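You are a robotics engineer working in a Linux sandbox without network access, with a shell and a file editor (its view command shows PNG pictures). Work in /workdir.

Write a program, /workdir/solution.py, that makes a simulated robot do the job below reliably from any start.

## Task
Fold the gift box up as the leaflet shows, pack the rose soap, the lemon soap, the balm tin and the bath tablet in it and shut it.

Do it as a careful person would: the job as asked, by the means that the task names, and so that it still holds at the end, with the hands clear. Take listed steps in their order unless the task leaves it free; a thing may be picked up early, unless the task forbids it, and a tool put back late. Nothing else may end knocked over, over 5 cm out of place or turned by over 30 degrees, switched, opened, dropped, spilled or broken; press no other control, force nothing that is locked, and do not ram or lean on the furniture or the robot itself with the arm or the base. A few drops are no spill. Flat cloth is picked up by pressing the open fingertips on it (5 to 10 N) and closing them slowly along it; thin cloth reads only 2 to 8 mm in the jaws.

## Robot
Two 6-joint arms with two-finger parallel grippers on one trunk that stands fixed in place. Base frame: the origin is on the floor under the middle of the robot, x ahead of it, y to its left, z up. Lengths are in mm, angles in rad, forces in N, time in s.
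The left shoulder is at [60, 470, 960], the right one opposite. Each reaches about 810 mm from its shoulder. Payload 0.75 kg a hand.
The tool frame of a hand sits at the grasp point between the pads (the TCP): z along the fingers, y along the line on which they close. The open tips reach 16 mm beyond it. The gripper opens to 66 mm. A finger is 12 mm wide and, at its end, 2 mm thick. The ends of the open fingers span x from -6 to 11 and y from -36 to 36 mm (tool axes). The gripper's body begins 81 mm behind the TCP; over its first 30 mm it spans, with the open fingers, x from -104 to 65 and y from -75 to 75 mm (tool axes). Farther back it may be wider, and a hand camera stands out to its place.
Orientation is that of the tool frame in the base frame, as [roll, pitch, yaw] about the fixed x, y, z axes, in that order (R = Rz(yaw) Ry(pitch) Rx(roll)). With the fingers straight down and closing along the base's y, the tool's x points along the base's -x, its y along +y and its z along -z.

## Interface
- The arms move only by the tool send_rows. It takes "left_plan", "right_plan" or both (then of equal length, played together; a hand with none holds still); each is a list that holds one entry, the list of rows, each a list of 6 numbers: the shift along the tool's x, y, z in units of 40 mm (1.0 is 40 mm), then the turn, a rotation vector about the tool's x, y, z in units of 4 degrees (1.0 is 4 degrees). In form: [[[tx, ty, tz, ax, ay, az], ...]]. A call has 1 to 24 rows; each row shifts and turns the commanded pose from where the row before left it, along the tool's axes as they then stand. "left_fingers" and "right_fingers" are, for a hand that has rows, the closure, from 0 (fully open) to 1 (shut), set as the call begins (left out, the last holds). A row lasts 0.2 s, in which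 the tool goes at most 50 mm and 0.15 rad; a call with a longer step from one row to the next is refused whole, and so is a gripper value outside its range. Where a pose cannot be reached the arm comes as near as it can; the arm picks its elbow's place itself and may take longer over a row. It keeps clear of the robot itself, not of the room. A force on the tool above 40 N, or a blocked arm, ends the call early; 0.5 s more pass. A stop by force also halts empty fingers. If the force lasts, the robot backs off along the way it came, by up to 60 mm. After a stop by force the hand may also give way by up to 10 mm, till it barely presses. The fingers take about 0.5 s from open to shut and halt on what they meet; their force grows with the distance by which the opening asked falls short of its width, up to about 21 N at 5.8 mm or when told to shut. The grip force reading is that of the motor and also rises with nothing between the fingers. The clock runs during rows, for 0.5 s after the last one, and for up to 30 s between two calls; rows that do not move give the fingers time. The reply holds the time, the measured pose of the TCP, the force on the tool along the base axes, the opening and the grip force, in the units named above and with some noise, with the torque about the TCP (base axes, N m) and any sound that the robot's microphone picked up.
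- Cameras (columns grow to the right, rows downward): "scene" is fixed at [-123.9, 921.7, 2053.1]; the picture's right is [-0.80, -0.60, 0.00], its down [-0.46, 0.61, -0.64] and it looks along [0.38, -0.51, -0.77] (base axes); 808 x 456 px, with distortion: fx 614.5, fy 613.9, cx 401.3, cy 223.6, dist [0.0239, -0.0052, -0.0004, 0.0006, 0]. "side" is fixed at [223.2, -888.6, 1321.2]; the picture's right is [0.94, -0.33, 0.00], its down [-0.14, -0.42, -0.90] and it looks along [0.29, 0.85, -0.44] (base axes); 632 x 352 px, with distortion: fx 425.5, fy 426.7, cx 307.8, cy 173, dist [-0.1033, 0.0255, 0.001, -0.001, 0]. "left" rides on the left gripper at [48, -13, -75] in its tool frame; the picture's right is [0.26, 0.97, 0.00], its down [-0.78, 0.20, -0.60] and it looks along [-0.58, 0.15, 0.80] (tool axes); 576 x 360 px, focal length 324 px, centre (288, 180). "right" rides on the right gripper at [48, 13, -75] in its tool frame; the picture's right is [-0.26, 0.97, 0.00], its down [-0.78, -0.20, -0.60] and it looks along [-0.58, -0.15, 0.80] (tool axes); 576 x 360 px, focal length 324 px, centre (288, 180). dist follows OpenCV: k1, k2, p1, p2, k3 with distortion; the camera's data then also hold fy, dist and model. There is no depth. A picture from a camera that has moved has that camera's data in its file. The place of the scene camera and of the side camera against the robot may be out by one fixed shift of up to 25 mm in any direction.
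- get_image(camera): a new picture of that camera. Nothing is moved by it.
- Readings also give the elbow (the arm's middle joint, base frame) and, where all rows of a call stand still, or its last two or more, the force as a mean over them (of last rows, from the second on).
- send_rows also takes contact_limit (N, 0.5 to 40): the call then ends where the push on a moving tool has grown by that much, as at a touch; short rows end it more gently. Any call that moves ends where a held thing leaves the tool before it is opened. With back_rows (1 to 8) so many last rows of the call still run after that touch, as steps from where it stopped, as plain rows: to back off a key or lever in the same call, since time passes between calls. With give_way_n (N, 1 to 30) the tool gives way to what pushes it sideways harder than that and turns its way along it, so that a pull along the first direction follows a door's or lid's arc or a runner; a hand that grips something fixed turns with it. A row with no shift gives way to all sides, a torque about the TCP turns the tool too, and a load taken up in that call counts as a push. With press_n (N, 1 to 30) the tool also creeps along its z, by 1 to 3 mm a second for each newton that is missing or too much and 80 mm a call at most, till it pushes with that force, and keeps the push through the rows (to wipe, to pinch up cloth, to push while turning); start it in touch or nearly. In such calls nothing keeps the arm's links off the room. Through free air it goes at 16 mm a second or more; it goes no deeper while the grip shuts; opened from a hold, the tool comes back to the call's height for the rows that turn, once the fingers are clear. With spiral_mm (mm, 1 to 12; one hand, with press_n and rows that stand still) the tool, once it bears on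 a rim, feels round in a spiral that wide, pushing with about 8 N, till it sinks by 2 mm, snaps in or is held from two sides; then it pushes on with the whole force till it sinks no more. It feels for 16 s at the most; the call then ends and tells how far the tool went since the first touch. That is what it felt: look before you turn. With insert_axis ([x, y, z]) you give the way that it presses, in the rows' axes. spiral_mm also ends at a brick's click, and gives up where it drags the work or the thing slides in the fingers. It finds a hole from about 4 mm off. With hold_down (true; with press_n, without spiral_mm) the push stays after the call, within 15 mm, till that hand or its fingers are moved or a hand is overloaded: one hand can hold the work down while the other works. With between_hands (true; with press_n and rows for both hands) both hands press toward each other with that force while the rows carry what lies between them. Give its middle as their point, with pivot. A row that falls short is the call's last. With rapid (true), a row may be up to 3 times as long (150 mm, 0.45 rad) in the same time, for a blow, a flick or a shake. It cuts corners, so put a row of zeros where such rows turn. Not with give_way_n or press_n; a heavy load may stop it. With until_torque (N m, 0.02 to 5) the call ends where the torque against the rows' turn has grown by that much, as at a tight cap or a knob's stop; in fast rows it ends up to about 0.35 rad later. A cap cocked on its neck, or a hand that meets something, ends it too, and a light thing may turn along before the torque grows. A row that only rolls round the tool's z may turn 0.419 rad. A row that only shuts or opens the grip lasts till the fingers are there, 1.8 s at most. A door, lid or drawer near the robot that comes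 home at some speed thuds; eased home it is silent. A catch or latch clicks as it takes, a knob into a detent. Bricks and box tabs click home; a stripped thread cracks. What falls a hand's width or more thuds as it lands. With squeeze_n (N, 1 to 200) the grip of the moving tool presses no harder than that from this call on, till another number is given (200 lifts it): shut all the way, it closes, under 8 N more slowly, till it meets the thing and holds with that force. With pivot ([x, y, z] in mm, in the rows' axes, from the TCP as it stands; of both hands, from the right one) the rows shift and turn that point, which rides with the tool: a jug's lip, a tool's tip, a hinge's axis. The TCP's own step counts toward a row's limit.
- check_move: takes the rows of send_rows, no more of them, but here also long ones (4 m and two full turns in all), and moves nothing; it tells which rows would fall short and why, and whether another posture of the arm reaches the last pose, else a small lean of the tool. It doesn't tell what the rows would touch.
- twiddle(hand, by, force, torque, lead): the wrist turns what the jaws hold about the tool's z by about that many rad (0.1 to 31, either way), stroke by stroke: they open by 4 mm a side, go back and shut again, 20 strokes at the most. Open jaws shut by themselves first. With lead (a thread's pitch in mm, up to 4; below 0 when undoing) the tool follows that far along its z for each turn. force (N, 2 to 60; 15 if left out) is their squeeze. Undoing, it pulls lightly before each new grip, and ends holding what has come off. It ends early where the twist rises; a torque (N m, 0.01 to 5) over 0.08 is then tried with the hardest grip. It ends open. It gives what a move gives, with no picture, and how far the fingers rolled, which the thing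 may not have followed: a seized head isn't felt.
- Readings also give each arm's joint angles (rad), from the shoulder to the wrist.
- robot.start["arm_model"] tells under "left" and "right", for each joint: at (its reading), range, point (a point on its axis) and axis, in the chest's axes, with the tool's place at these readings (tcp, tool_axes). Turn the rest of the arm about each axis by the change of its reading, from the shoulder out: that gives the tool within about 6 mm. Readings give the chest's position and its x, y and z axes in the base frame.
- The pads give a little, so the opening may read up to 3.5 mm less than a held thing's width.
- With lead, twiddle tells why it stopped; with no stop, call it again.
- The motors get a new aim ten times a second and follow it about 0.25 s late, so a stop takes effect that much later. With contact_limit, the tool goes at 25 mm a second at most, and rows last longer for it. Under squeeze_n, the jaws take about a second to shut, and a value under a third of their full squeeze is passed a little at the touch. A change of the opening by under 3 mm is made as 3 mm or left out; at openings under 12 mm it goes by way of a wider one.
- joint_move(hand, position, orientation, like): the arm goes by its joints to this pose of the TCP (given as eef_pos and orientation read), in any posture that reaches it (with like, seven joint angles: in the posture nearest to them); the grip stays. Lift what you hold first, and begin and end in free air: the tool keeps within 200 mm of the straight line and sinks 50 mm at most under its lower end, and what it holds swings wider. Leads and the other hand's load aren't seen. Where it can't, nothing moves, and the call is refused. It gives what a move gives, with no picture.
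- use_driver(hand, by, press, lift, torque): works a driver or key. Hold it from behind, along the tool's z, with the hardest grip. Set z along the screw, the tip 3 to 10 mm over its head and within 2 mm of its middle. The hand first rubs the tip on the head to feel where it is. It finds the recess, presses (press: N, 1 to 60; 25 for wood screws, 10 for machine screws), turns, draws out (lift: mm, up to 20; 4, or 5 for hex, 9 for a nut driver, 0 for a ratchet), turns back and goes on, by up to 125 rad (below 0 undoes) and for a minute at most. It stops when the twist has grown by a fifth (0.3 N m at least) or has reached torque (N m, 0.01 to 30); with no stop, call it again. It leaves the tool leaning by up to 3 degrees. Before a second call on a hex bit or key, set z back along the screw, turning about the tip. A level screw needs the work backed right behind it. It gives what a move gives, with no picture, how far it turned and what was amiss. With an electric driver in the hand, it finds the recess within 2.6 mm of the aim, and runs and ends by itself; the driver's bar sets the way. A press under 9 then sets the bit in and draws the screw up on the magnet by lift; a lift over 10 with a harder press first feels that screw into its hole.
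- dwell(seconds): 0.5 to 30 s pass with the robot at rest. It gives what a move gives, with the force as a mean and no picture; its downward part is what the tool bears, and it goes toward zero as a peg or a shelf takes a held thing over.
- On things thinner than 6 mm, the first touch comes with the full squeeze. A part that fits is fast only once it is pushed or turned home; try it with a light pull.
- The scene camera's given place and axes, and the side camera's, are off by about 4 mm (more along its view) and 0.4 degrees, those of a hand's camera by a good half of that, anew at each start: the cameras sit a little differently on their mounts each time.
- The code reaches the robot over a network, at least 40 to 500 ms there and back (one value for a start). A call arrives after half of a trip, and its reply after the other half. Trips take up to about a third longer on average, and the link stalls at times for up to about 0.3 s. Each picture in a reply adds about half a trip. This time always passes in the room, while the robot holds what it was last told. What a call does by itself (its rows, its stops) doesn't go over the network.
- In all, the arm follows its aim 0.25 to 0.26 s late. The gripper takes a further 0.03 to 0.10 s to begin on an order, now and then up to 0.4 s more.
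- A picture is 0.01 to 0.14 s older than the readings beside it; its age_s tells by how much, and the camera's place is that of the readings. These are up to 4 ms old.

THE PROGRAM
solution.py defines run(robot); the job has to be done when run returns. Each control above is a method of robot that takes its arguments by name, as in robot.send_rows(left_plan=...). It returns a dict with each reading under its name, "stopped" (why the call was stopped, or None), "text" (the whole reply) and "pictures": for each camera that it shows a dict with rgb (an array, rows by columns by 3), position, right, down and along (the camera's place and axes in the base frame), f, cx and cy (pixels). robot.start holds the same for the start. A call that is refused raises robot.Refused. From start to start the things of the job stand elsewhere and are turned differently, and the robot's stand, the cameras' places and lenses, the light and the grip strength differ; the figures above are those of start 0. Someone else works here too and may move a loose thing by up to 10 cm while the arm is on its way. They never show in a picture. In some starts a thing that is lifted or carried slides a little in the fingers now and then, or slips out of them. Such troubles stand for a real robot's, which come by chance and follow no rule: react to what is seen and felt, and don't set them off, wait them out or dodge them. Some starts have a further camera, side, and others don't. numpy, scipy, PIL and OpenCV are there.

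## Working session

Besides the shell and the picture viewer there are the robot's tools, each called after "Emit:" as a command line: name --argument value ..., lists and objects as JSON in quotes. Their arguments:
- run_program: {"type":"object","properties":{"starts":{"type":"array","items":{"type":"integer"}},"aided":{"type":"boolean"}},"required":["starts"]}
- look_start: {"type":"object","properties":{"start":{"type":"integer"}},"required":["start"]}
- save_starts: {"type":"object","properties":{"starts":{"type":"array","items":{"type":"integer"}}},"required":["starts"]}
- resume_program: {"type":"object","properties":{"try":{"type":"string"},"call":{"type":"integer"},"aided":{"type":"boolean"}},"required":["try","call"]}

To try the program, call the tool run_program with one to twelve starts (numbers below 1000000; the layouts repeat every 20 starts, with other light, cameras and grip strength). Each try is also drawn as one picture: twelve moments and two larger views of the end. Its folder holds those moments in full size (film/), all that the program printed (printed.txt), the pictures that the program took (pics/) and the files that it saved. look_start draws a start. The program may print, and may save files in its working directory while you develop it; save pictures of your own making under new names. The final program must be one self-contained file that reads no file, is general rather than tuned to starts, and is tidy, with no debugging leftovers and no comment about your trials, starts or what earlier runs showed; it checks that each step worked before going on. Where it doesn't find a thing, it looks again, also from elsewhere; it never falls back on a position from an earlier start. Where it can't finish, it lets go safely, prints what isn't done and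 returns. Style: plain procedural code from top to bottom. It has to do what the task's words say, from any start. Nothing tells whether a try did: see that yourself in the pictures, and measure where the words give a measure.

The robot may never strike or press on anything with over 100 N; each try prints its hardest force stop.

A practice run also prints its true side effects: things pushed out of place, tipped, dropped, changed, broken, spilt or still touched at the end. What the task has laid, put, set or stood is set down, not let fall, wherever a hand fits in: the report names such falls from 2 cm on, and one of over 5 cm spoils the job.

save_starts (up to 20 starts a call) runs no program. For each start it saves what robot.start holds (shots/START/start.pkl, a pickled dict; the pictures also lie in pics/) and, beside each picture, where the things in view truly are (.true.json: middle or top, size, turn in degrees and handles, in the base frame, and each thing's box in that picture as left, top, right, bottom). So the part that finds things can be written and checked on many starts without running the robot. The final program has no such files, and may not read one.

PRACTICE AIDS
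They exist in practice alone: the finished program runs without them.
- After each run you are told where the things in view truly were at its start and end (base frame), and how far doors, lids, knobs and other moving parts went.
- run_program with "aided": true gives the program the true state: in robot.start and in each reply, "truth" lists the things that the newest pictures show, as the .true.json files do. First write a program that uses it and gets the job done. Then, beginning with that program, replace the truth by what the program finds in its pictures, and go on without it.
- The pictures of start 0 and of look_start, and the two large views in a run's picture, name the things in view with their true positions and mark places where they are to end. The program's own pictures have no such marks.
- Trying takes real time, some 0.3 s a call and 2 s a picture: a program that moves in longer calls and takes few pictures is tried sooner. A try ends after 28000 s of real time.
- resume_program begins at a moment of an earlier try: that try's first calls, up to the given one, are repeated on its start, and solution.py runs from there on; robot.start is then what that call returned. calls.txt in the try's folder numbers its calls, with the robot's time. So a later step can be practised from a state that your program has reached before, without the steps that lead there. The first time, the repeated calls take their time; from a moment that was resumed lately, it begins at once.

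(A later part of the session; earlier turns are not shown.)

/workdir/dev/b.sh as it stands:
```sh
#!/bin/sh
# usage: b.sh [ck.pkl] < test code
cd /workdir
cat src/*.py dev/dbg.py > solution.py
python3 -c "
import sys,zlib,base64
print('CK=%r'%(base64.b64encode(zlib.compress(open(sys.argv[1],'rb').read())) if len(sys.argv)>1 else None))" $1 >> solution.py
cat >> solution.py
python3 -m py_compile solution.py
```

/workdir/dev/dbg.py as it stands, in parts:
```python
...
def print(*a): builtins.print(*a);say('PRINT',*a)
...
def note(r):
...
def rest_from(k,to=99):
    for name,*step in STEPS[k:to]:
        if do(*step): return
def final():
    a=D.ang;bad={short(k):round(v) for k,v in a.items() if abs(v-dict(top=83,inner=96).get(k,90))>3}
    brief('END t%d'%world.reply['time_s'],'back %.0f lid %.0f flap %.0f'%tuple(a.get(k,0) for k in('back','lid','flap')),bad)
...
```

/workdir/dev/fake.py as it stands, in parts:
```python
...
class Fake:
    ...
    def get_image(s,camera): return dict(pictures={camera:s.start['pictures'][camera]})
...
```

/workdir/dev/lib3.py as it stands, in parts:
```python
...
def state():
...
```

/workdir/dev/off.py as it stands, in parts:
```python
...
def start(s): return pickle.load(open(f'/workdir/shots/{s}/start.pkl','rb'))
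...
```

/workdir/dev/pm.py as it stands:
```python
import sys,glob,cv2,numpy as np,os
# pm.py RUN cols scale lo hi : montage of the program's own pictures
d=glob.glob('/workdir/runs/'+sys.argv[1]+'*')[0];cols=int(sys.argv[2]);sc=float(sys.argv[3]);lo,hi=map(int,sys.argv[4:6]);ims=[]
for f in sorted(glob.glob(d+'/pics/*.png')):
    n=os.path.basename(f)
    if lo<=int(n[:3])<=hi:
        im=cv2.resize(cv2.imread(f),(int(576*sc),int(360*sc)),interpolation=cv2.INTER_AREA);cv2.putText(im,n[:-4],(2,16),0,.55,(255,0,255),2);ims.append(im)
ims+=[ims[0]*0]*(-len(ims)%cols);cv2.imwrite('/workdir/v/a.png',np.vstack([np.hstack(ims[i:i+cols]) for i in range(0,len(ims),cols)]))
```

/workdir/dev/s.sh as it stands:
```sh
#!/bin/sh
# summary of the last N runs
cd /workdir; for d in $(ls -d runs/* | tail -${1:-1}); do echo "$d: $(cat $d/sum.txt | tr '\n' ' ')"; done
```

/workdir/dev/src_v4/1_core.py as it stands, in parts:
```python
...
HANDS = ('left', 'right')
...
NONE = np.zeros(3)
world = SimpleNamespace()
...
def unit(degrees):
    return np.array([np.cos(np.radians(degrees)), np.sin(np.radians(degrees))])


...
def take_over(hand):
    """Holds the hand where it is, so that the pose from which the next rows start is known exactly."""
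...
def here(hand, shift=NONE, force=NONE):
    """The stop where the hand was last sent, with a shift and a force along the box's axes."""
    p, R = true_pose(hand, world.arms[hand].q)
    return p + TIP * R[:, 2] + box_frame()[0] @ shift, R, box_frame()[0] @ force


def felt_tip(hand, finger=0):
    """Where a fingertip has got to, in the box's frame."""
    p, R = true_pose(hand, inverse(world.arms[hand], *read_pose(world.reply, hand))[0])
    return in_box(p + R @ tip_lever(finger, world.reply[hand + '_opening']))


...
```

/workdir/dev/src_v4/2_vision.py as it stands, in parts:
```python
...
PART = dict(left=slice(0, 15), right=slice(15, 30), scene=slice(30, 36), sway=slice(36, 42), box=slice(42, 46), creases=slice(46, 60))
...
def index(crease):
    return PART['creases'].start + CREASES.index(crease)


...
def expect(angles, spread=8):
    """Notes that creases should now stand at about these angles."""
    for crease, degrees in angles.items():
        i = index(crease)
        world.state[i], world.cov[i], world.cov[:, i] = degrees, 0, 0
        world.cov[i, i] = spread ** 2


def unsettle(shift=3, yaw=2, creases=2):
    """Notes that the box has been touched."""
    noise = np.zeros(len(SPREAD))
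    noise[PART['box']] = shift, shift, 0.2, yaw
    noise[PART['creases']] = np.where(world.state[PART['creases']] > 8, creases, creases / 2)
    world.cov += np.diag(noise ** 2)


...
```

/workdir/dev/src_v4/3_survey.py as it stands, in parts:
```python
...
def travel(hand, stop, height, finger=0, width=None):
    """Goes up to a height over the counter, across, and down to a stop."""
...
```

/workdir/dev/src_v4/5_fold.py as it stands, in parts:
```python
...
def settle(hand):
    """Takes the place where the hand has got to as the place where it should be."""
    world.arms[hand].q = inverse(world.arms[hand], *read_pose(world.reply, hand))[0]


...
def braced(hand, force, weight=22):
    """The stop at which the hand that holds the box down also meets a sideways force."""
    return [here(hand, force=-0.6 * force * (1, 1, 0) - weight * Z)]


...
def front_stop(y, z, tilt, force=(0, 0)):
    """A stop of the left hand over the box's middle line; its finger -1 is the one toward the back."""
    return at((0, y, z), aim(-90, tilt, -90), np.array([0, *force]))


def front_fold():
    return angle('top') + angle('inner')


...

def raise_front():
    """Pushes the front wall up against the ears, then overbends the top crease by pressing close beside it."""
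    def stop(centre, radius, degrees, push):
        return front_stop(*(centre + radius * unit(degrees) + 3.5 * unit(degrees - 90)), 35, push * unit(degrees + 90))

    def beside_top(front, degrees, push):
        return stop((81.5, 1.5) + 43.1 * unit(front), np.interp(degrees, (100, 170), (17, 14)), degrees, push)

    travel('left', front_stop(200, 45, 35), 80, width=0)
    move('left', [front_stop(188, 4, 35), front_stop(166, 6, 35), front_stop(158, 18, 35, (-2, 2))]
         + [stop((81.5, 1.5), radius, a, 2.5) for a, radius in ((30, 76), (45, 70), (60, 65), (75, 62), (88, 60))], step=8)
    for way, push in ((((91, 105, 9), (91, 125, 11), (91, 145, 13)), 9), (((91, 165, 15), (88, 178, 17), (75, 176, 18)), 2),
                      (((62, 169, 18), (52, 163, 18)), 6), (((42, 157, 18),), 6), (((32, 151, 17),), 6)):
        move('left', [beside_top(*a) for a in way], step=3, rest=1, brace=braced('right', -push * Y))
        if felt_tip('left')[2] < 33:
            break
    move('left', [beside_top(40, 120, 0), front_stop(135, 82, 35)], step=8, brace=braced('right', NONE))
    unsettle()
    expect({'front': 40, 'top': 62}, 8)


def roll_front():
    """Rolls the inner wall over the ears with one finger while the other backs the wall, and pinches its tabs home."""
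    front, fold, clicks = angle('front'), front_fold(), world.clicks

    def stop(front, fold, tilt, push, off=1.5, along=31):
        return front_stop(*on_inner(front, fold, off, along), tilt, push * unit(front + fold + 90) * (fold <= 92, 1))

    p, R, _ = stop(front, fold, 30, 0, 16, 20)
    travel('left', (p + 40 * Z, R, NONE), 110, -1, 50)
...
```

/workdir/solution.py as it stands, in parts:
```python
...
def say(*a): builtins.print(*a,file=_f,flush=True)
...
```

Emit:
resume_program --try "114_start106" --call 219 --aided true

```text
start 106: the program ran to its end; ended at 567 s after 3 calls; force stops 0; side effects: guest box is still touched; guest box roll is still touched; guest box inner is still touched; picture: runs/116_start106/film.png
truly, at the start (base frame, mm): gift box middle [366.0, -205.0, 839.0], turned -176.0 degrees; rose soap middle [400.0, 134.0, 847.0], turned -86.0 degrees; gift box inside top [366.0, -207.0, 841.0], turned -176.0 degrees; lemon soap middle [323.0, 42.0, 847.0], turned -84.0 degrees; balm tin middle [392.0, 39.0, 847.0], turned 3.0 degrees; bath tablet middle [321.0, 109.0, 847.0], turned 4.0 degrees; gift box right side middle [268.0, -212.0, 839.0], turned to 0.0 degrees (shut 90.0, open 0.0); gift box front wall middle [359.0, -102.0, 839.0], turned to -0.0 degrees (shut 90.0, open 0.0); gift box right front ear middle [261.0, -107.0, 839.0], turned to -0.0 degrees (shut 90.0, open 0.0); gift box wall top middle [357.0, -77.0, 839.0], turned to 0.0 degrees (shut 90.0, open 0.0); gift box inner wall middle [355.0, -53.0, 839.0], turned to 0.0 degrees (shut 90.0, open 0.0); gift box right back ear middle [276.0, -314.0, 839.0], turned to 0.0 degrees (shut 90.0, open 0.0); gift box left side middle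 [464.0, -198.0, 839.0], turned to 0.0 degrees (shut 90.0, open 0.0); gift box back wall middle [374.0, -308.0, 839.0], turned to -0.0 degrees (shut 90.0, open 0.0); gift box left front ear middle [456.0, -93.0, 839.0], turned to -0.0 degrees (shut 90.0, open 0.0); gift box leaflet middle [586.0, -116.0, 977.0], turned -90.0 degrees
truly, at the end (base frame, mm): gift box middle [334.0, -41.0, 839.0], turned 179.0 degrees; rose soap middle [396.0, 293.0, 847.0], turned -91.0 degrees; gift box inside top [334.0, -43.0, 841.0], turned 179.0 degrees; lemon soap middle [316.0, 291.0, 847.0], turned -90.0 degrees; balm tin middle [240.0, 293.0, 847.0], turned 4.0 degrees; bath tablet middle [356.0, 348.0, 847.0], turned 5.0 degrees; gift box inner wall middle [335.0, 18.0, 907.0], turned to 3.3 degrees (shut 90.0, open 0.0); gift box wall top middle [335.0, 29.0, 884.0], turned to 8.3 degrees (shut 90.0, open 0.0); gift box front wall middle [335.0, 35.0, 861.0], turned to 104.2 degrees (shut 90.0, open 0.0); gift box back wall middle [333.0, -144.0, 839.0], turned to 0.0 degrees (shut 90.0, open 0.0); gift box left back ear middle [395.0, -121.0, 868.0], turned to 86.1 degrees (shut 90.0, open 0.0); gift box right back ear middle [272.0, -120.0, 868.0], turned to 87.2 degrees (shut 90.0, open 0.0); gift box right front ear middle [264.0, 15.0, 865.0], turned to 148.6 degrees (shut 90.0, open 0.0); gift box left front ear middle [404.0, 14.0, 865.0], turned to 145.3 degrees (shut 90.0, open 0.0); gift box left side middle [418.0, -42.0, 860.0], turned to 69.1 degrees (shut 90.0, open 0.0); gift box right side middle [250.0, -40.0, 860.0], turned to 69.9 degrees (shut 90.0, open 0.0)
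truly, parts that move: gift box right side turns from 90 (shut) to 0 (open) degrees: 0 at the start, 0 to 156.8 on the way, 69.9 at the end; gift box front wall turns from 90 (shut) to 0 (open) degrees: -0 at the start, -0 to 104.2 on the way, 104.2 at the end; gift box right front ear turns from 90 (shut) to 0 (open) degrees: -0 at the start, -64.6 to 164.5 on the way, 148.6 at the end; gift box wall top turns from 90 (shut) to 0 (open) degrees: 0 at the start, 0 to 12.8 on the way, 8.3 at the end; gift box inner wall turns from 90 (shut) to 0 (open) degrees: 0 at the start, 0 to 6.1 on the way, 3.3 at the end; gift box right back ear turns from 90 (shut) to 0 (open) degrees: 0 at the start, -62.9 to 165.5 on the way, 87.2 at the end; gift box left side turns from 90 (shut) to 0 (open) degrees: 0 at the start, 0 to 159.3 on the way, 69.1 at the end; gift box back wall turns from 90 (shut) to 0 (open) degrees: -0 at the start, -1.5 to 4.5 on the way, 0 at the end
```

```bash
cd /workdir && sh dev/s.sh 1; ls $(ls -d runs/* | tail -1)/pics
```

```text
runs/116_start106: [334. -41.  -1.   0.] {'inner': 4, 'top': 10, 'front': 104, 'fbe': 86, 'nbe': 87, 'nfe': 149, 'ffe': 145, 'far': 70, 'near': 72} L [-8.2 66.7 52.8] [-1.8, 5.8, 9.3] R [ -1.9 -28.5   9.2] 
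265_scene.json
265_scene.png
266_left.json
266_left.png
267_right.json
267_right.png
```

Emit:
resume_program --try "114_start106" --call 215 --aided true

```text
start 106: the program ran to its end; ended at 552 s after 3 calls; force stops 0; side effects: guest box is still touched; picture: runs/117_start106/film.png
truly, at the start (base frame, mm): gift box middle [366.0, -205.0, 839.0], turned -176.0 degrees; rose soap middle [400.0, 134.0, 847.0], turned -86.0 degrees; gift box inside top [366.0, -207.0, 841.0], turned -176.0 degrees; lemon soap middle [323.0, 42.0, 847.0], turned -84.0 degrees; balm tin middle [392.0, 39.0, 847.0], turned 3.0 degrees; bath tablet middle [321.0, 109.0, 847.0], turned 4.0 degrees; gift box right side middle [268.0, -212.0, 839.0], turned to 0.0 degrees (shut 90.0, open 0.0); gift box front wall middle [359.0, -102.0, 839.0], turned to -0.0 degrees (shut 90.0, open 0.0); gift box right front ear middle [261.0, -107.0, 839.0], turned to -0.0 degrees (shut 90.0, open 0.0); gift box wall top middle [357.0, -77.0, 839.0], turned to 0.0 degrees (shut 90.0, open 0.0); gift box inner wall middle [355.0, -53.0, 839.0], turned to 0.0 degrees (shut 90.0, open 0.0); gift box right back ear middle [276.0, -314.0, 839.0], turned to 0.0 degrees (shut 90.0, open 0.0); gift box left side middle [464.0, -198.0, 839.0], turned to 0.0 degrees (shut 90.0, open 0.0); gift box back wall middle [374.0, -308.0, 839.0], turned to -0.0 degrees (shut 90.0, open 0.0); gift box left front ear middle [456.0, -93.0, 839.0], turned to -0.0 degrees (shut 90.0, open 0.0); gift box leaflet middle [586.0, -116.0, 977.0], turned -90.0 degrees
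truly, at the end (base frame, mm): gift box middle [334.0, -39.0, 839.0], turned 180.0 degrees; rose soap middle [396.0, 293.0, 847.0], turned -91.0 degrees; gift box inside top [334.0, -41.0, 841.0], turned 180.0 degrees; lemon soap middle [316.0, 291.0, 847.0], turned -90.0 degrees; balm tin middle [240.0, 293.0, 847.0], turned 4.0 degrees; bath tablet middle [356.0, 348.0, 847.0], turned 5.0 degrees; gift box back wall middle [334.0, -143.0, 839.0], turned to 0.0 degrees (shut 90.0, open 0.0); gift box left back ear middle [389.0, -120.0, 864.0], turned to 86.1 degrees (shut 90.0, open 0.0); gift box right back ear middle [280.0, -119.0, 863.0], turned to 87.2 degrees (shut 90.0, open 0.0); gift box left side middle [414.0, -40.0, 861.0], turned to 82.3 degrees (shut 90.0, open 0.0); gift box right side middle [256.0, -39.0, 861.0], turned to 84.1 degrees (shut 90.0, open 0.0); gift box left front ear middle [387.0, 40.0, 864.0], turned to 86.2 degrees (shut 90.0, open 0.0); gift box right front ear middle [283.0, 40.0, 864.0], turned to 88.0 degrees (shut 90.0, open 0.0); gift box front wall middle [335.0, 63.0, 844.0], turned to 12.4 degrees (shut 90.0, open 0.0); gift box lid middle [334.0, -241.0, 840.0], turned to -0.0 degrees (shut 90.0, open 0.0); gift box wall top middle [335.0, 88.0, 850.0], turned to 0.4 degrees (shut 90.0, open 0.0)
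truly, parts that move: gift box right side turns from 90 (shut) to 0 (open) degrees: 0 at the start, 0 to 156.8 on the way, 84.1 at the end; gift box front wall turns from 90 (shut) to 0 (open) degrees: -0 at the start, -0 to 15.9 on the way, 12.4 at the end; gift box right front ear turns from 90 (shut) to 0 (open) degrees: -0 at the start, -64.6 to 164.5 on the way, 88 at the end; gift box wall top turns from 90 (shut) to 0 (open) degrees: 0 at the start, 0 to 0.4 on the way, 0.4 at the end; gift box inner wall turns from 90 (shut) to 0 (open) degrees: 0 at the start, 0 to 0 on the way, 0 at the end; gift box right back ear turns from 90 (shut) to 0 (open) degrees: 0 at the start, -62.9 to 165.5 on the way, 87.2 at the end; gift box left side turns from 90 (shut) to 0 (open) degrees: 0 at the start, 0 to 159.3 on the way, 82.3 at the end; gift box back wall turns from 90 (shut) to 0 (open) degrees: -0 at the start, -1.5 to 4.5 on the way, 0 at the end
```

```bash
cd /workdir; sh dev/s.sh 1; python3 - <<'E'
import glob,re
# true side and ear angles before the first front push, in logged whole runs
for d in sorted(glob.glob('runs/*'))[-75:]:
    try: t=open(d+'/out.txt').read()
    except: continue
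    if '-- raise_front' not in t or 'checkpoint 1 ' not in t: continue
    a,b=t.split('-- raise_front',1)
    g=lambda k,s:(re.findall(r'\b'+k+r'=(-?\d+)(?![\d/])',s) or ['?'])
    b=b.split('LOOK')[0]
    print(d[5:],*(k+g(k,a)[-1] for k in('near','far','nfe','ffe')),'| max',*(k+max(g(k,b),key=lambda v:int(v) if v!='?' else 0) for k in('front','nfe','ffe','top')),end=' ;; ')
E
```

```text
runs/117_start106: [335. -39.   0.   0.] {'fbe': 86, 'nbe': 87, 'far': 82, 'near': 84, 'ffe': 86, 'nfe': 88, 'front': 12} L [-129.9  123.   161.2] [-0.5, 3.8, 0.3] R [ -2.7 -29.2   9.4] 
089_start0 near84 far86 nfe86 ffe85 | max front2 nfe? ffe? top31 ;; 089_start11 near82 far83 nfe85 ffe88 | max front91 nfe91 ffe92 top21 ;; 089_start15 near83 far83 nfe85 ffe88 | max front12 nfe? ffe? top32 ;; 093_start0 near84 far84 nfe89 ffe88 | max front91 nfe99 ffe99 top61 ;; 094_start11 near85 far83 nfe89 ffe88 | max front90 nfe95 ffe96 top56 ;; 094_start19 near84 far85 nfe84 ffe84 | max front92 nfe102 ffe102 top60 ;; 101_start10 near85 far83 nfe88 ffe86 | max front92 nfe104 ffe100 top108 ;; 101_start16 near83 far82 nfe84 ffe84 | max front92 nfe104 ffe103 top122 ;; 101_start9 near84 far84 nfe86 ffe88 | max front91 nfe97 ffe98 top120 ;; 102_start21 near83 far83 nfe87 ffe87 | max front94 nfe127 ffe113 top122 ;; 102_start23 near83 far85 nfe86 ffe88 | max front93 nfe110 ffe108 top120 ;; 102_start26 near85 far82 nfe85 ffe86 | max front92 nfe101 ffe99 top121 ;; 102_start38 near85 far84 nfe86 ffe90 | max front91 nfe102 ffe100 top124 ;; 103_start24 near86 far82 nfe89 ffe89 | max front91 nfe101 ffe98 top120 ;; 103_start28 near84 far82 nfe88 ffe88 | max front92 nfe105 ffe103 top118 ;; 103_start37 near84 far84 nfe85 ffe88 | max front92 nfe104 ffe105 top119 ;; 104_start22 near84 far83 nfe84 ffe87 | max front92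 nfe104 ffe104 top117 ;; 104_start27 near86 far83 nfe86 ffe85 | max front91 nfe102 ffe98 top121 ;; 104_start32 near84 far84 nfe88 ffe88 | max front92 nfe106 ffe104 top120 ;; 104_start33 near84 far82 nfe85 ffe86 | max front92 nfe106 ffe102 top120 ;; 104_start35 near84 far84 nfe88 ffe83 | max front92 nfe104 ffe100 top122 ;; 104_start39 near83 far83 nfe87 ffe88 | max front92 nfe99 ffe99 top120 ;; 106_start20 near83 far83 nfe83 ffe86 | max front94 nfe114 ffe108 top123 ;; 106_start25 near84 far83 nfe84 ffe88 | max front92 nfe105 ffe103 top120 ;; 106_start31 near85 far82 nfe86 ffe88 | max front92 nfe105 ffe100 top117 ;; 106_start34 near85 far82 nfe89 ffe88 | max front92 nfe105 ffe101 top121 ;; 106_start41 near83 far83 nfe84 ffe83 | max front92 nfe107 ffe104 top117 ;; 106_start44 near82 far83 nfe88 ffe90 | max front93 nfe108 ffe108 top121 ;; 109_start43 near84 far85 nfe89 ffe86 | max front91 nfe97 ffe98 top119 ;; 109_start44 near85 far82 nfe86 ffe90 | max front92 nfe107 ffe104 top120 ;; 109_start46 near85 far85 nfe84 ffe87 | max front91 nfe97 ffe98 top121 ;; 109_start48 near85 far83 nfe87 ffe84 | max front92 nfe115 ffe105 top119 ;; 109_start58 near85 far83 nfe86 ffe90 | max front92 nfe104 ffe102 top120 ;; 111_start49 near85 far85 nfe86 ffe88 | max front91 nfe98 ffe98 top118 ;; 111_start50 near85 far86 nfe87 ffe90 | max front91 nfe101 ffe102 top120 ;; 111_start52 near84 far84 nfe86 ffe84 | max front92 nfe104 ffe102 top118 ;; 111_start56 near85 far85 nfe89 ffe87 | max front91 nfe101 ffe99 top117 ;; 111_start57 near84 far83 nfe88 ffe84 | max front92 nfe102 ffe99 top120 ;; 111_start60 near84 far85 nfe85 ffe88 | max front91 nfe98 ffe99 top118 ;; 111_start63 near86 far85 nfe87 ffe87 | max front91 nfe99 ffe98 top119 ;; 115_start100 near84 far83 nfe84 ffe84 | max front92 nfe104 ffe102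 top119 ;; 115_start106 near86 far82 nfe88 ffe90 | max front91 nfe102 ffe97 top120 ;; 
```

```bash
cd /workdir && cp dev/clean_v4.py solution.py
```

```text
(no output)
```

Emit:
run_program --starts '[112]'

```text
start 112: the program ran to its end; ended at 917 s after 406 calls; force stops 0; side effects: none; picture: runs/118_start112/film.png
truly, at the start (base frame, mm): gift box middle [460.0, -101.0, 839.0], turned 180.0 degrees; rose soap middle [478.0, 231.0, 847.0], turned -72.0 degrees; gift box inside top [460.0, -103.0, 841.0], turned 180.0 degrees; lemon soap middle [403.0, 150.0, 847.0], turned -72.0 degrees; balm tin middle [473.0, 131.0, 847.0], turned -2.0 degrees; bath tablet middle [391.0, 241.0, 847.0], turned -1.0 degrees; gift box right side middle [362.0, -100.0, 839.0], turned to 0.0 degrees (shut 90.0, open 0.0); gift box right back ear middle [361.0, -203.0, 839.0], turned to 0.0 degrees (shut 90.0, open 0.0); gift box right front ear middle [363.0, 5.0, 839.0], turned to -0.0 degrees (shut 90.0, open 0.0); gift box back wall middle [459.0, -204.0, 839.0], turned to -0.0 degrees (shut 90.0, open 0.0); UV steriliser start button middle [593.0, 300.0, 868.0], slid to -0.0 (shut 0.0, open 2.0); gift box front wall middle [461.0, 2.0, 839.0], turned to -0.0 degrees (shut 90.0, open 0.0); gift box right lid wing middle [370.0, -304.0, 839.0], turned to 0.0 degrees (shut 90.0, open 0.0); gift box wall top middle [461.0, 27.0, 839.0], turned to 0.0 degrees (shut 90.0, open 0.0); gift box inner wall middle [461.0, 52.0, 839.0], turned to 0.0 degrees (shut 90.0, open 0.0); UV steriliser lid middle [649.0, 370.0, 905.0], turned to -0.0 degrees (shut 0.0, open 105.0)
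truly, at the end (base frame, mm): gift box middle [397.0, 41.0, 839.0], turned 179.0 degrees; rose soap middle [427.0, 8.0, 850.0], turned -91.0 degrees; gift box inside top [397.0, 39.0, 841.0], turned 179.0 degrees; lemon soap middle [366.0, 8.0, 850.0], turned -91.0 degrees; balm tin middle [367.0, 65.0, 850.0], turned -2.0 degrees; bath tablet middle [427.0, 66.0, 850.0], turned -1.0 degrees; gift box right front ear middle [348.0, 120.0, 861.0], turned to 89.5 degrees (shut 90.0, open 0.0); gift box wall top middle [398.0, 119.0, 883.0], turned to 88.7 degrees (shut 90.0, open 0.0); gift box front wall middle [398.0, 123.0, 861.0], turned to 89.4 degrees (shut 90.0, open 0.0); wax pot's bail middle [625.0, -430.0, 899.0], turned to -0.0 degrees (shut 0.0, open 180.0); UV steriliser start button middle [593.0, 300.0, 868.0], slid to -0.0 (shut 0.0, open 2.0); gift box inner wall middle [398.0, 116.0, 861.0], turned to 91.9 degrees (shut 90.0, open 0.0); gift box lid flap middle [398.0, 112.0, 866.0], turned to 85.0 degrees (shut 90.0, open 0.0); UV steriliser lid middle [649.0, 370.0, 905.0], turned to -0.0 degrees (shut 0.0, open 105.0); gift box left front ear middle [448.0, 119.0, 861.0], turned to 89.5 degrees (shut 90.0, open 0.0); UV steriliser middle [650.0, 370.0, 868.0], turned -90.0 degrees
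truly, parts that move: gift box right side turns from 90 (shut) to 0 (open) degrees: 0 at the start, 0 to 157.2 on the way, 89.1 at the end; gift box right back ear turns from 90 (shut) to 0 (open) degrees: 0 at the start, -62.5 to 167.1 on the way, 89.3 at the end; gift box right front ear turns from 90 (shut) to 0 (open) degrees: -0 at the start, -66.8 to 164.9 on the way, 89.5 at the end; gift box back wall turns from 90 (shut) to 0 (open) degrees: -0 at the start, -1.5 to 90.6 on the way, 86.9 at the end; UV steriliser start button slides from 0 (shut) to 2 (open) mm: -0 at the start, -0 to -0 on the way, -0 at the end; gift box front wall turns from 90 (shut) to 0 (open) degrees: -0 at the start, -0 to 92.3 on the way, 89.4 at the end; gift box right lid wing turns from 90 (shut) to 0 (open) degrees: 0 at the start, 0 to 172 on the way, 89.1 at the end; gift box wall top turns from 90 (shut) to 0 (open) degrees: 0 at the start, 0 to 120.9 on the way, 88.7 at the end
The box is folded, packed and shut.
```

```bash
cd /workdir && rm -rf dev/src_v4 && cp -r src dev/src_v4 && python3 - <<'E'
p='src/5_fold.py';s=open(p).read()
s=s.replace("np.interp(degrees, (100, 170), (17, 14))","np.interp(degrees, (100, 170), (27, 14))")
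s=s.replace("((30, 76), (45, 70), (60, 65), (75, 62), (88, 60))","((30, 76), (45, 74), (60, 72), (75, 71), (88, 70))")
s=s.replace("(((91, 105, 9), (91, 125, 11), (91, 145, 13)), 9)","(((91, 105, 6), (91, 125, 8), (91, 145, 11)), 7)")
open(p,'w').write(s)
E
cat > dev/t_front.py <<'E'
_mv=move
def move(hand,stops,*a,**k):
    if hand=='left' and k.get('step')==3:
        for s in stops: _mv(hand,[s],*a,**k)
    else: _mv(hand,stops,*a,**k)
def adopt(robot):
    D.ang={};D.box=None;note(robot.start);robot.get_image(camera='scene');robot.get_image(camera='left');robot.get_image(camera='right')
    world.state[PART['box']][:2]=D.box[:2];world.state[PART['box']][3]=D.box[2]
    expect({k:v for k,v in D.ang.items()},3);unsettle()
    for h in HANDS:
        world.arms[h].width=66 if robot.start[h+'_opening']>60 else 0;world.arms[h].force=NONE;take_over(h);settle(h)
    _mv('right',[here('right',60*Z)])
def test(robot):
    adopt(robot);D.tries=1;rest_from(6,7);final()
E
sh dev/b.sh runs/115_start106/ck_6.pkl < dev/t_front.py
```

```text
(no output)
```

Emit:
resume_program --try "114_start106" --call 215 --aided true

```text
start 106: the program ran to its end; ended at 659 s after 52 calls; force stops 0; side effects: none; picture: runs/119_start106/film.png
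truly, at the start (base frame, mm): gift box middle [366.0, -205.0, 839.0], turned -176.0 degrees; rose soap middle [400.0, 134.0, 847.0], turned -86.0 degrees; gift box inside top [366.0, -207.0, 841.0], turned -176.0 degrees; lemon soap middle [323.0, 42.0, 847.0], turned -84.0 degrees; balm tin middle [392.0, 39.0, 847.0], turned 3.0 degrees; bath tablet middle [321.0, 109.0, 847.0], turned 4.0 degrees; gift box right side middle [268.0, -212.0, 839.0], turned to 0.0 degrees (shut 90.0, open 0.0); gift box front wall middle [359.0, -102.0, 839.0], turned to -0.0 degrees (shut 90.0, open 0.0); gift box right front ear middle [261.0, -107.0, 839.0], turned to -0.0 degrees (shut 90.0, open 0.0); gift box wall top middle [357.0, -77.0, 839.0], turned to 0.0 degrees (shut 90.0, open 0.0); gift box inner wall middle [355.0, -53.0, 839.0], turned to 0.0 degrees (shut 90.0, open 0.0); gift box right back ear middle [276.0, -314.0, 839.0], turned to 0.0 degrees (shut 90.0, open 0.0); gift box left side middle [464.0, -198.0, 839.0], turned to 0.0 degrees (shut 90.0, open 0.0); gift box back wall middle [374.0, -308.0, 839.0], turned to -0.0 degrees (shut 90.0, open 0.0); gift box left front ear middle [456.0, -93.0, 839.0], turned to -0.0 degrees (shut 90.0, open 0.0); gift box leaflet middle [586.0, -116.0, 977.0], turned -90.0 degrees
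truly, at the end (base frame, mm): gift box middle [332.0, -42.0, 840.0], turned 179.0 degrees; rose soap middle [396.0, 293.0, 847.0], turned -91.0 degrees; gift box inside top [332.0, -44.0, 841.0], turned 179.0 degrees; lemon soap middle [316.0, 291.0, 847.0], turned -90.0 degrees; balm tin middle [240.0, 293.0, 847.0], turned 4.0 degrees; bath tablet middle [356.0, 348.0, 847.0], turned 5.0 degrees; gift box left back ear middle [383.0, -123.0, 861.0], turned to 86.0 degrees (shut 90.0, open 0.0); gift box right back ear middle [277.0, -120.0, 861.0], turned to 87.2 degrees (shut 90.0, open 0.0); gift box left side middle [408.0, -44.0, 861.0], turned to 88.9 degrees (shut 90.0, open 0.0); gift box back wall middle [329.0, -145.0, 840.0], turned to 0.0 degrees (shut 90.0, open 0.0); gift box right side middle [255.0, -41.0, 861.0], turned to 88.7 degrees (shut 90.0, open 0.0); gift box wall top middle [333.0, 36.0, 883.0], turned to 84.6 degrees (shut 90.0, open 0.0); gift box inner wall middle [333.0, 33.0, 862.0], turned to 94.4 degrees (shut 90.0, open 0.0); gift box front wall middle [333.0, 40.0, 861.0], turned to 89.3 degrees (shut 90.0, open 0.0); gift box left front ear middle [383.0, 35.0, 862.0], turned to 89.5 degrees (shut 90.0, open 0.0); gift box right front ear middle [283.0, 37.0, 862.0], turned to 89.5 degrees (shut 90.0, open 0.0)
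truly, parts that move: gift box right side turns from 90 (shut) to 0 (open) degrees: 0 at the start, 0 to 91.9 on the way, 88.7 at the end; gift box front wall turns from 90 (shut) to 0 (open) degrees: -0 at the start, -0 to 93.1 on the way, 89.3 at the end; gift box right front ear turns from 90 (shut) to 0 (open) degrees: -0 at the start, -0 to 123.7 on the way, 89.5 at the end; gift box wall top turns from 90 (shut) to 0 (open) degrees: 0 at the start, 0 to 117 on the way, 84.6 at the end; gift box inner wall turns from 90 (shut) to 0 (open) degrees: 0 at the start, 0 to 109.3 on the way, 94.4 at the end; gift box right back ear turns from 90 (shut) to 0 (open) degrees: 0 at the start, 0 to 87.2 on the way, 87.2 at the end; gift box left side turns from 90 (shut) to 0 (open) degrees: 0 at the start, 0 to 91.1 on the way, 88.9 at the end; gift box back wall turns from 90 (shut) to 0 (open) degrees: -0 at the start, -0 to 0.1 on the way, 0 at the end
```

```bash
cd /workdir && cp dev/clean_v4.py solution.py; sh dev/s.sh 1; sed -n '/-- raise_front/,/-- roll_front/p' $(ls -d runs/* | tail -1)/out.txt | cut -c1-150 | head -40
```

```text
runs/119_start106: 6@248:RO END t658 back 0 lid 0 flap 0 {'fbe': 86} 
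-- raise_front
208 l[0 200 45] e[0 1 -1] o0 box(333,-41 y0 t0)
210 l[0 87 71] e[0 -1 2] o0 inner=6 top=8 front=74 front=81 ffe=88
211 l[0 77 71] e[-5 -5 0] o0 top=9 front=91 nfe=93 ffe=92
212 l[0 71 65] e[-3 -4 -1] o0 inner=11 top=17 front=93 nfe=124 ffe=114
213 l[0 67 58] e[-4 -8 1] o0 top=37 nfe=116 ffe=109
214 l[0 67 52] e[-5 -1 -8] o0 top=95 front=82 nfe=90 ffe=89 far=90 near=90
215 l[0 69 49] e[-5 -3 -5] o0
216 l[0 79 48] e[-5 4 -5] o0 top=103 inner=6 front=60 nfe=88
217 l[0 88 46] e[-4 7 -10] o0 top=113 front=40 ffe=87
218 l[0 94 43] e[-4 6 -12] o0 inner=4 top=117 front=30 nfe=86
219 l[0 135 82] e[1 -1 1] o0 inner=2 top=65 far=86 near=84 front=42
221 LOOK left n7 hits244 0.68 m0.03 s[148, 48, 1] [331.5 -43.4 839.3  -0.6] 
-- roll_front
```

```bash
cd /workdir && python3 - <<'E'
p='src/5_fold.py';s=open(p).read()
s=s.replace("np.interp(degrees, (100, 170), (27, 14))","np.interp(degrees, (110, 150, 170), (38, 20, 14))")
s=s.replace("((30, 76), (45, 74), (60, 72), (75, 71), (88, 70))","((30, 76), (45, 77), (60, 78), (75, 80), (88, 81))")
s=s.replace("(((91, 105, 6), (91, 125, 8), (91, 145, 11)), 7)","(((91, 110, 4), (91, 120, 5), (91, 130, 6), (91, 140, 8), (91, 150, 12)), 6)")
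open(p,'w').write(s)
E
sh dev/b.sh runs/115_start106/ck_6.pkl < dev/t_front.py
```

```text
(no output)
```

Emit:
resume_program --try "114_start106" --call 215 --aided true

```text
start 106: the program ran to its end; ended at 651 s after 48 calls; force stops 0; side effects: none; picture: runs/120_start106/film.png
truly, at the start (base frame, mm): gift box middle [366.0, -205.0, 839.0], turned -176.0 degrees; rose soap middle [400.0, 134.0, 847.0], turned -86.0 degrees; gift box inside top [366.0, -207.0, 841.0], turned -176.0 degrees; lemon soap middle [323.0, 42.0, 847.0], turned -84.0 degrees; balm tin middle [392.0, 39.0, 847.0], turned 3.0 degrees; bath tablet middle [321.0, 109.0, 847.0], turned 4.0 degrees; gift box right side middle [268.0, -212.0, 839.0], turned to 0.0 degrees (shut 90.0, open 0.0); gift box front wall middle [359.0, -102.0, 839.0], turned to -0.0 degrees (shut 90.0, open 0.0); gift box right front ear middle [261.0, -107.0, 839.0], turned to -0.0 degrees (shut 90.0, open 0.0); gift box wall top middle [357.0, -77.0, 839.0], turned to 0.0 degrees (shut 90.0, open 0.0); gift box inner wall middle [355.0, -53.0, 839.0], turned to 0.0 degrees (shut 90.0, open 0.0); gift box right back ear middle [276.0, -314.0, 839.0], turned to 0.0 degrees (shut 90.0, open 0.0); gift box left side middle [464.0, -198.0, 839.0], turned to 0.0 degrees (shut 90.0, open 0.0); gift box back wall middle [374.0, -308.0, 839.0], turned to -0.0 degrees (shut 90.0, open 0.0); gift box left front ear middle [456.0, -93.0, 839.0], turned to -0.0 degrees (shut 90.0, open 0.0); gift box leaflet middle [586.0, -116.0, 977.0], turned -90.0 degrees
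truly, at the end (base frame, mm): gift box middle [332.0, -42.0, 839.0], turned 179.0 degrees; rose soap middle [396.0, 293.0, 847.0], turned -91.0 degrees; gift box inside top [332.0, -44.0, 841.0], turned 179.0 degrees; lemon soap middle [316.0, 291.0, 847.0], turned -90.0 degrees; balm tin middle [240.0, 293.0, 847.0], turned 4.0 degrees; bath tablet middle [356.0, 348.0, 847.0], turned 5.0 degrees; gift box left back ear middle [382.0, -123.0, 861.0], turned to 86.0 degrees (shut 90.0, open 0.0); gift box right back ear middle [277.0, -121.0, 861.0], turned to 87.2 degrees (shut 90.0, open 0.0); gift box left side middle [409.0, -44.0, 861.0], turned to 88.7 degrees (shut 90.0, open 0.0); gift box back wall middle [329.0, -146.0, 840.0], turned to 0.0 degrees (shut 90.0, open 0.0); gift box right side middle [255.0, -41.0, 861.0], turned to 88.7 degrees (shut 90.0, open 0.0); gift box wall top middle [333.0, 36.0, 883.0], turned to 85.0 degrees (shut 90.0, open 0.0); gift box inner wall middle [333.0, 32.0, 862.0], turned to 94.0 degrees (shut 90.0, open 0.0); gift box front wall middle [333.0, 39.0, 861.0], turned to 89.3 degrees (shut 90.0, open 0.0); gift box left front ear middle [383.0, 35.0, 862.0], turned to 89.5 degrees (shut 90.0, open 0.0); gift box right front ear middle [283.0, 37.0, 862.0], turned to 89.5 degrees (shut 90.0, open 0.0)
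truly, parts that move: gift box right side turns from 90 (shut) to 0 (open) degrees: 0 at the start, 0 to 91.9 on the way, 88.7 at the end; gift box front wall turns from 90 (shut) to 0 (open) degrees: -0 at the start, -0 to 91.9 on the way, 89.3 at the end; gift box right front ear turns from 90 (shut) to 0 (open) degrees: -0 at the start, -0 to 106.7 on the way, 89.5 at the end; gift box wall top turns from 90 (shut) to 0 (open) degrees: 0 at the start, 0 to 116 on the way, 85 at the end; gift box inner wall turns from 90 (shut) to 0 (open) degrees: 0 at the start, 0 to 107.1 on the way, 94 at the end; gift box right back ear turns from 90 (shut) to 0 (open) degrees: 0 at the start, 0 to 87.2 on the way, 87.2 at the end; gift box left side turns from 90 (shut) to 0 (open) degrees: 0 at the start, 0 to 90.9 on the way, 88.7 at the end; gift box back wall turns from 90 (shut) to 0 (open) degrees: -0 at the start, -0 to 0.2 on the way, 0 at the end
```

```bash
cd /workdir && cp dev/clean_v4.py solution.py; sh dev/s.sh 1; sed -n '/-- raise_front/,$p' $(ls -d runs/* | tail -1)/out.txt | cut -c1-150 | head -34
```

```text
runs/120_start106: 6@244:RO END t650 back 0 lid 0 flap 0 {'fbe': 86} 
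-- raise_front
210 l[0 88 82] e[-2 -2 1] o0 box(333,-42 y-1 t0) inner=7 top=8 front=72 front=80
211 l[0 71 81] e[-3 -3 0] o0 front=91 nfe=91 ffe=91
212 l[0 67 75] e[-2 -3 1] o0 inner=11 top=13 nfe=102 ffe=100
213 l[0 65 69] e[-3 -5 3] o0 inner=13 top=21 nfe=107 ffe=103
214 l[0 64 63] e[-5 -5 0] o0 top=33
215 l[0 65 58] e[-7 -5 -2] o0 top=48 nfe=100 ffe=98
216 l[0 67 52] e[-7 -2 -9] o0 top=94 front=82 nfe=90 ffe=89 far=90 near=90
217 l[0 69 49] e[-7 -4 -5] o0
218 l[0 79 48] e[-7 0 -4] o0 top=102 inner=6 front=62
219 l[0 88 46] e[-6 5 -9] o0 inner=5 top=112 front=41 nfe=87 ffe=87
220 l[0 94 44] e[-6 5 -11] o0 top=116 front=31
221 l[0 135 82] e[0 1 -1] o0 inner=2 top=64 far=86 near=84 front=42
223 LOOK left n7 hits244 0.68 m0.04 s[145, 43, -7] [331.1 -43.7 839.3  -0.8] 
-- roll_front
225 l[0 53 61] e[-1 3 -4] o49 top=75 front=81 nfe=90
226 l[0 44 46] e[0 3 -7] o44 top=93 inner=6 front=89 nfe=101 ffe=96 far=90 near=91
227 l[0 45 35] e[0 4 0] o39 top=94 inner=16 nfe=98 ffe=93
228 l[0 49 28] e[-3 5 -14] o36 inner=49 top=98 nfe=90 ffe=90
229 l[0 54 22] e[-4 3 -13] o31 inner=56
230 l[0 60 17] e[-4 -1 -8] o24 inner=60
231 l[0 67 15] e[-4 -6 -6] o22 inner=65 top=94
232 l[0 73 14] e[-4 -9 -5] o18 inner=82 top=83
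233 l[0 78 13] e[-4 0 -4] o8 inner=107 top=73 far=88 near=88
234 grip l 18->18.4 inner=98 top=81 !!heard: click, click
235 l[0 78 28] e[1 0 1] o18
236 grip l 0->9.1
237 l[0 78 12] e[-3 0 -11] o9 inner=95 top=85
238 grip l 0->8.6
239 l[0 78 12] e[-4 0 -11] o9
240 grip l 30->30.6
243 LOOK left n7 hits191 0.63 m0.03 s[96, -54, -89] [331.6 -44.8 839.2  -1. ] nbe=92/87 ffe=86/90 nfe=84/90
244 r[1 -25 80] e[1 0 -1] o0
## 6@244:RO
```

```bash
cd /workdir && python3 - <<'E'
p='src/5_fold.py';s=open(p).read()
a=s.index("def raise_front():");b=s.index("def roll_front():")
s=s[:a]+'''def raise_front():
    """Pushes the front wall up against the ears, then overbends the top crease by pressing ever closer beside it."""
    def stop(centre, radius, degrees, push):
        return front_stop(*(centre + radius * unit(degrees) + 3.5 * unit(degrees - 90)), 35, push * unit(degrees + 90))

    def lever(degrees):  # long while the push is level, since the ears bear little
        return np.interp(degrees + front_fold(), (110, 150, 170), (38, 20, 14))

    def beside_top(front, degrees, push):
        return stop((81.5, 1.5) + 43.1 * unit(front), lever(degrees), degrees, push)

    travel('left', front_stop(200, 45, 35), 80, width=0)
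    move('left', [front_stop(188, 4, 35), front_stop(166, 6, 35), front_stop(158, 18, 35, (-2, 2))]
         + [stop((81.5, 1.5), radius, a, 2.5) for a, radius in np.linspace((30, 76), (88, 43 + lever(88)), 5)], step=8)
    for way, push in ((((91, 110, 4), (91, 120, 5), (91, 130, 6), (91, 140, 8), (91, 150, 12)), 6),
                      (((91, 165, 15), (88, 178, 17), (75, 176, 18)), 2),
                      (((62, 169, 18), (52, 163, 18)), 6), (((42, 157, 18),), 6), (((32, 151, 17),), 6)):
        move('left', [beside_top(*a) for a in way], step=3, rest=1, brace=braced('right', -push * Y))
        if felt_tip('left')[2] < 33:
            break
    move('left', [beside_top(40, 120, 0), front_stop(135, 82, 35)], step=8, brace=braced('right', NONE))
    unsettle()
    expect({'front': 40, 'top': 62}, 8)


'''+s[b:]
open(p,'w').write(s)
E
diff dev/src_v4/5_fold.py src/5_fold.py | head -5; ls runs/114_start108/pics | grep png | tr '\n' ' ' | sed 's/.png//g'; grep joint_move runs/114_start108/calls.txt | cut -d' ' -f1 | tr '\n' ' '; python3 dev/pm.py 114_start108 5 0.42 440 700
```

```text
274c274
<     """Pushes the front wall up against the ears, then overbends the top crease by pressing close beside it."""
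---
>     """Pushes the front wall up against the ears, then overbends the top crease by pressing ever closer beside it."""
277a278,280
000_left 000_right 000_scene 000_side 003_scene 007_left 011_left 015_left 018_left 022_right 026_right 030_right 033_right 035_scene 037_left 040_left 049_left 058_left 068_left 089_right 103_right 110_right 117_right 129_right 131_right 149_right 156_right 163_right 176_right 179_right 192_right 203_right 207_left 221_left 223_left 236_left 240_right 258_left 270_left 310_left 317_right 327_right 337_right 339_right 349_right 360_right 370_right 373_right 382_right 393_right 407_right 409_right 419_right 430_left 432_left 434_left 441_left 445_left 452_left 455_left 457_left 459_left 461_left 469_left 471_left 478_left 481_left 489_left 491_scene 494_scene 497_left 499_left 501_left 503_left 505_left 507_left 516_left 518_left 520_left 522_left 525_left 527_left 529_left 531_left 539_left 547_left 550_right 579_left 584_left 1 2 240 241 249 250 351 352 455 456 
```

View /workdir/v/a.png

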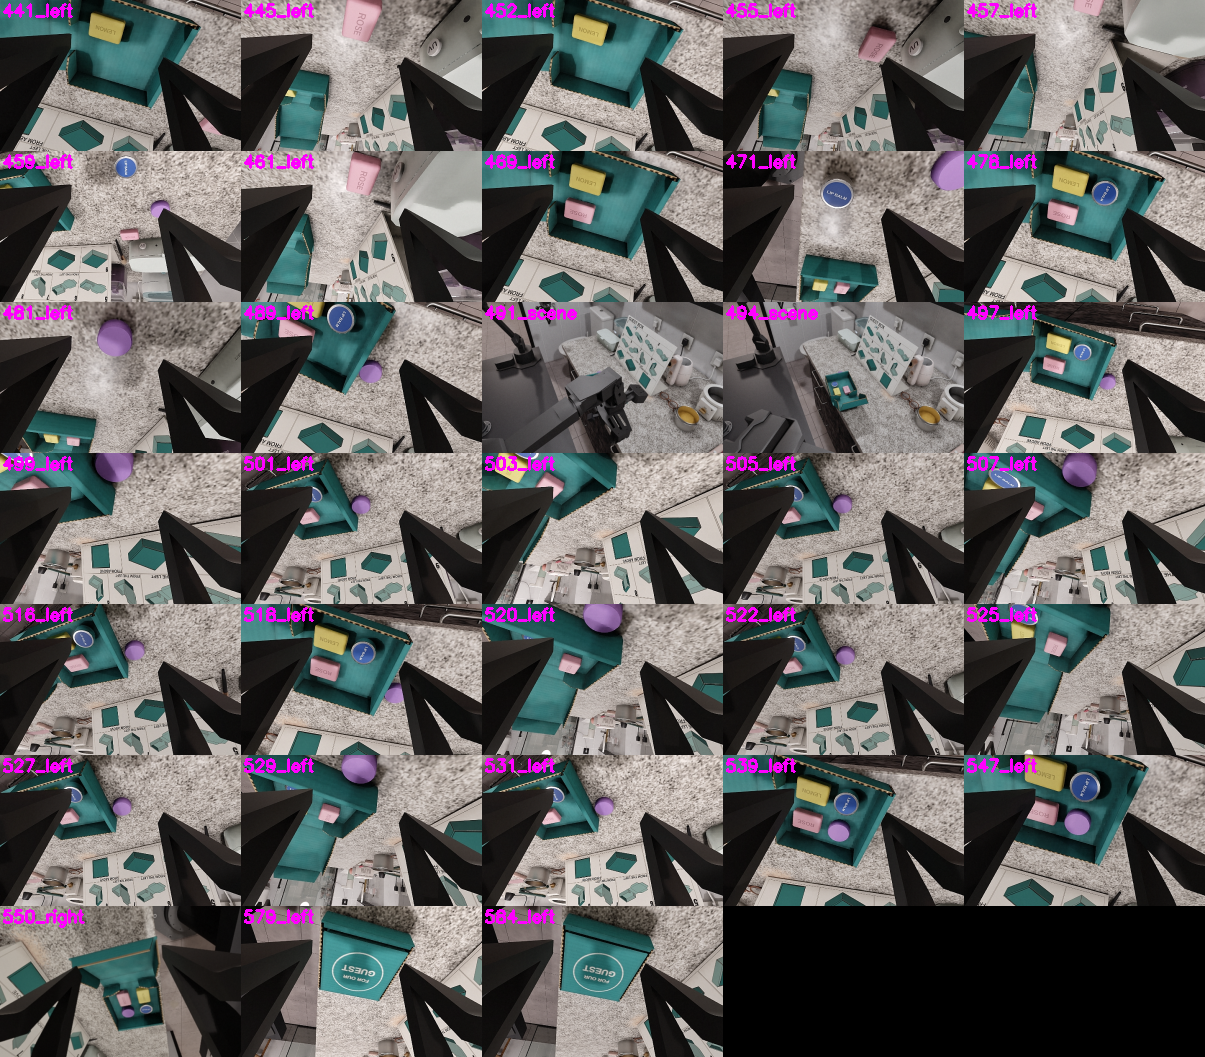

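```bash
cd /workdir && cat src/*.py > solution.py && python3 -m py_compile solution.py && cp solution.py dev/clean_v5.py && grep -c "say(" solution.py
```

```text
0
```

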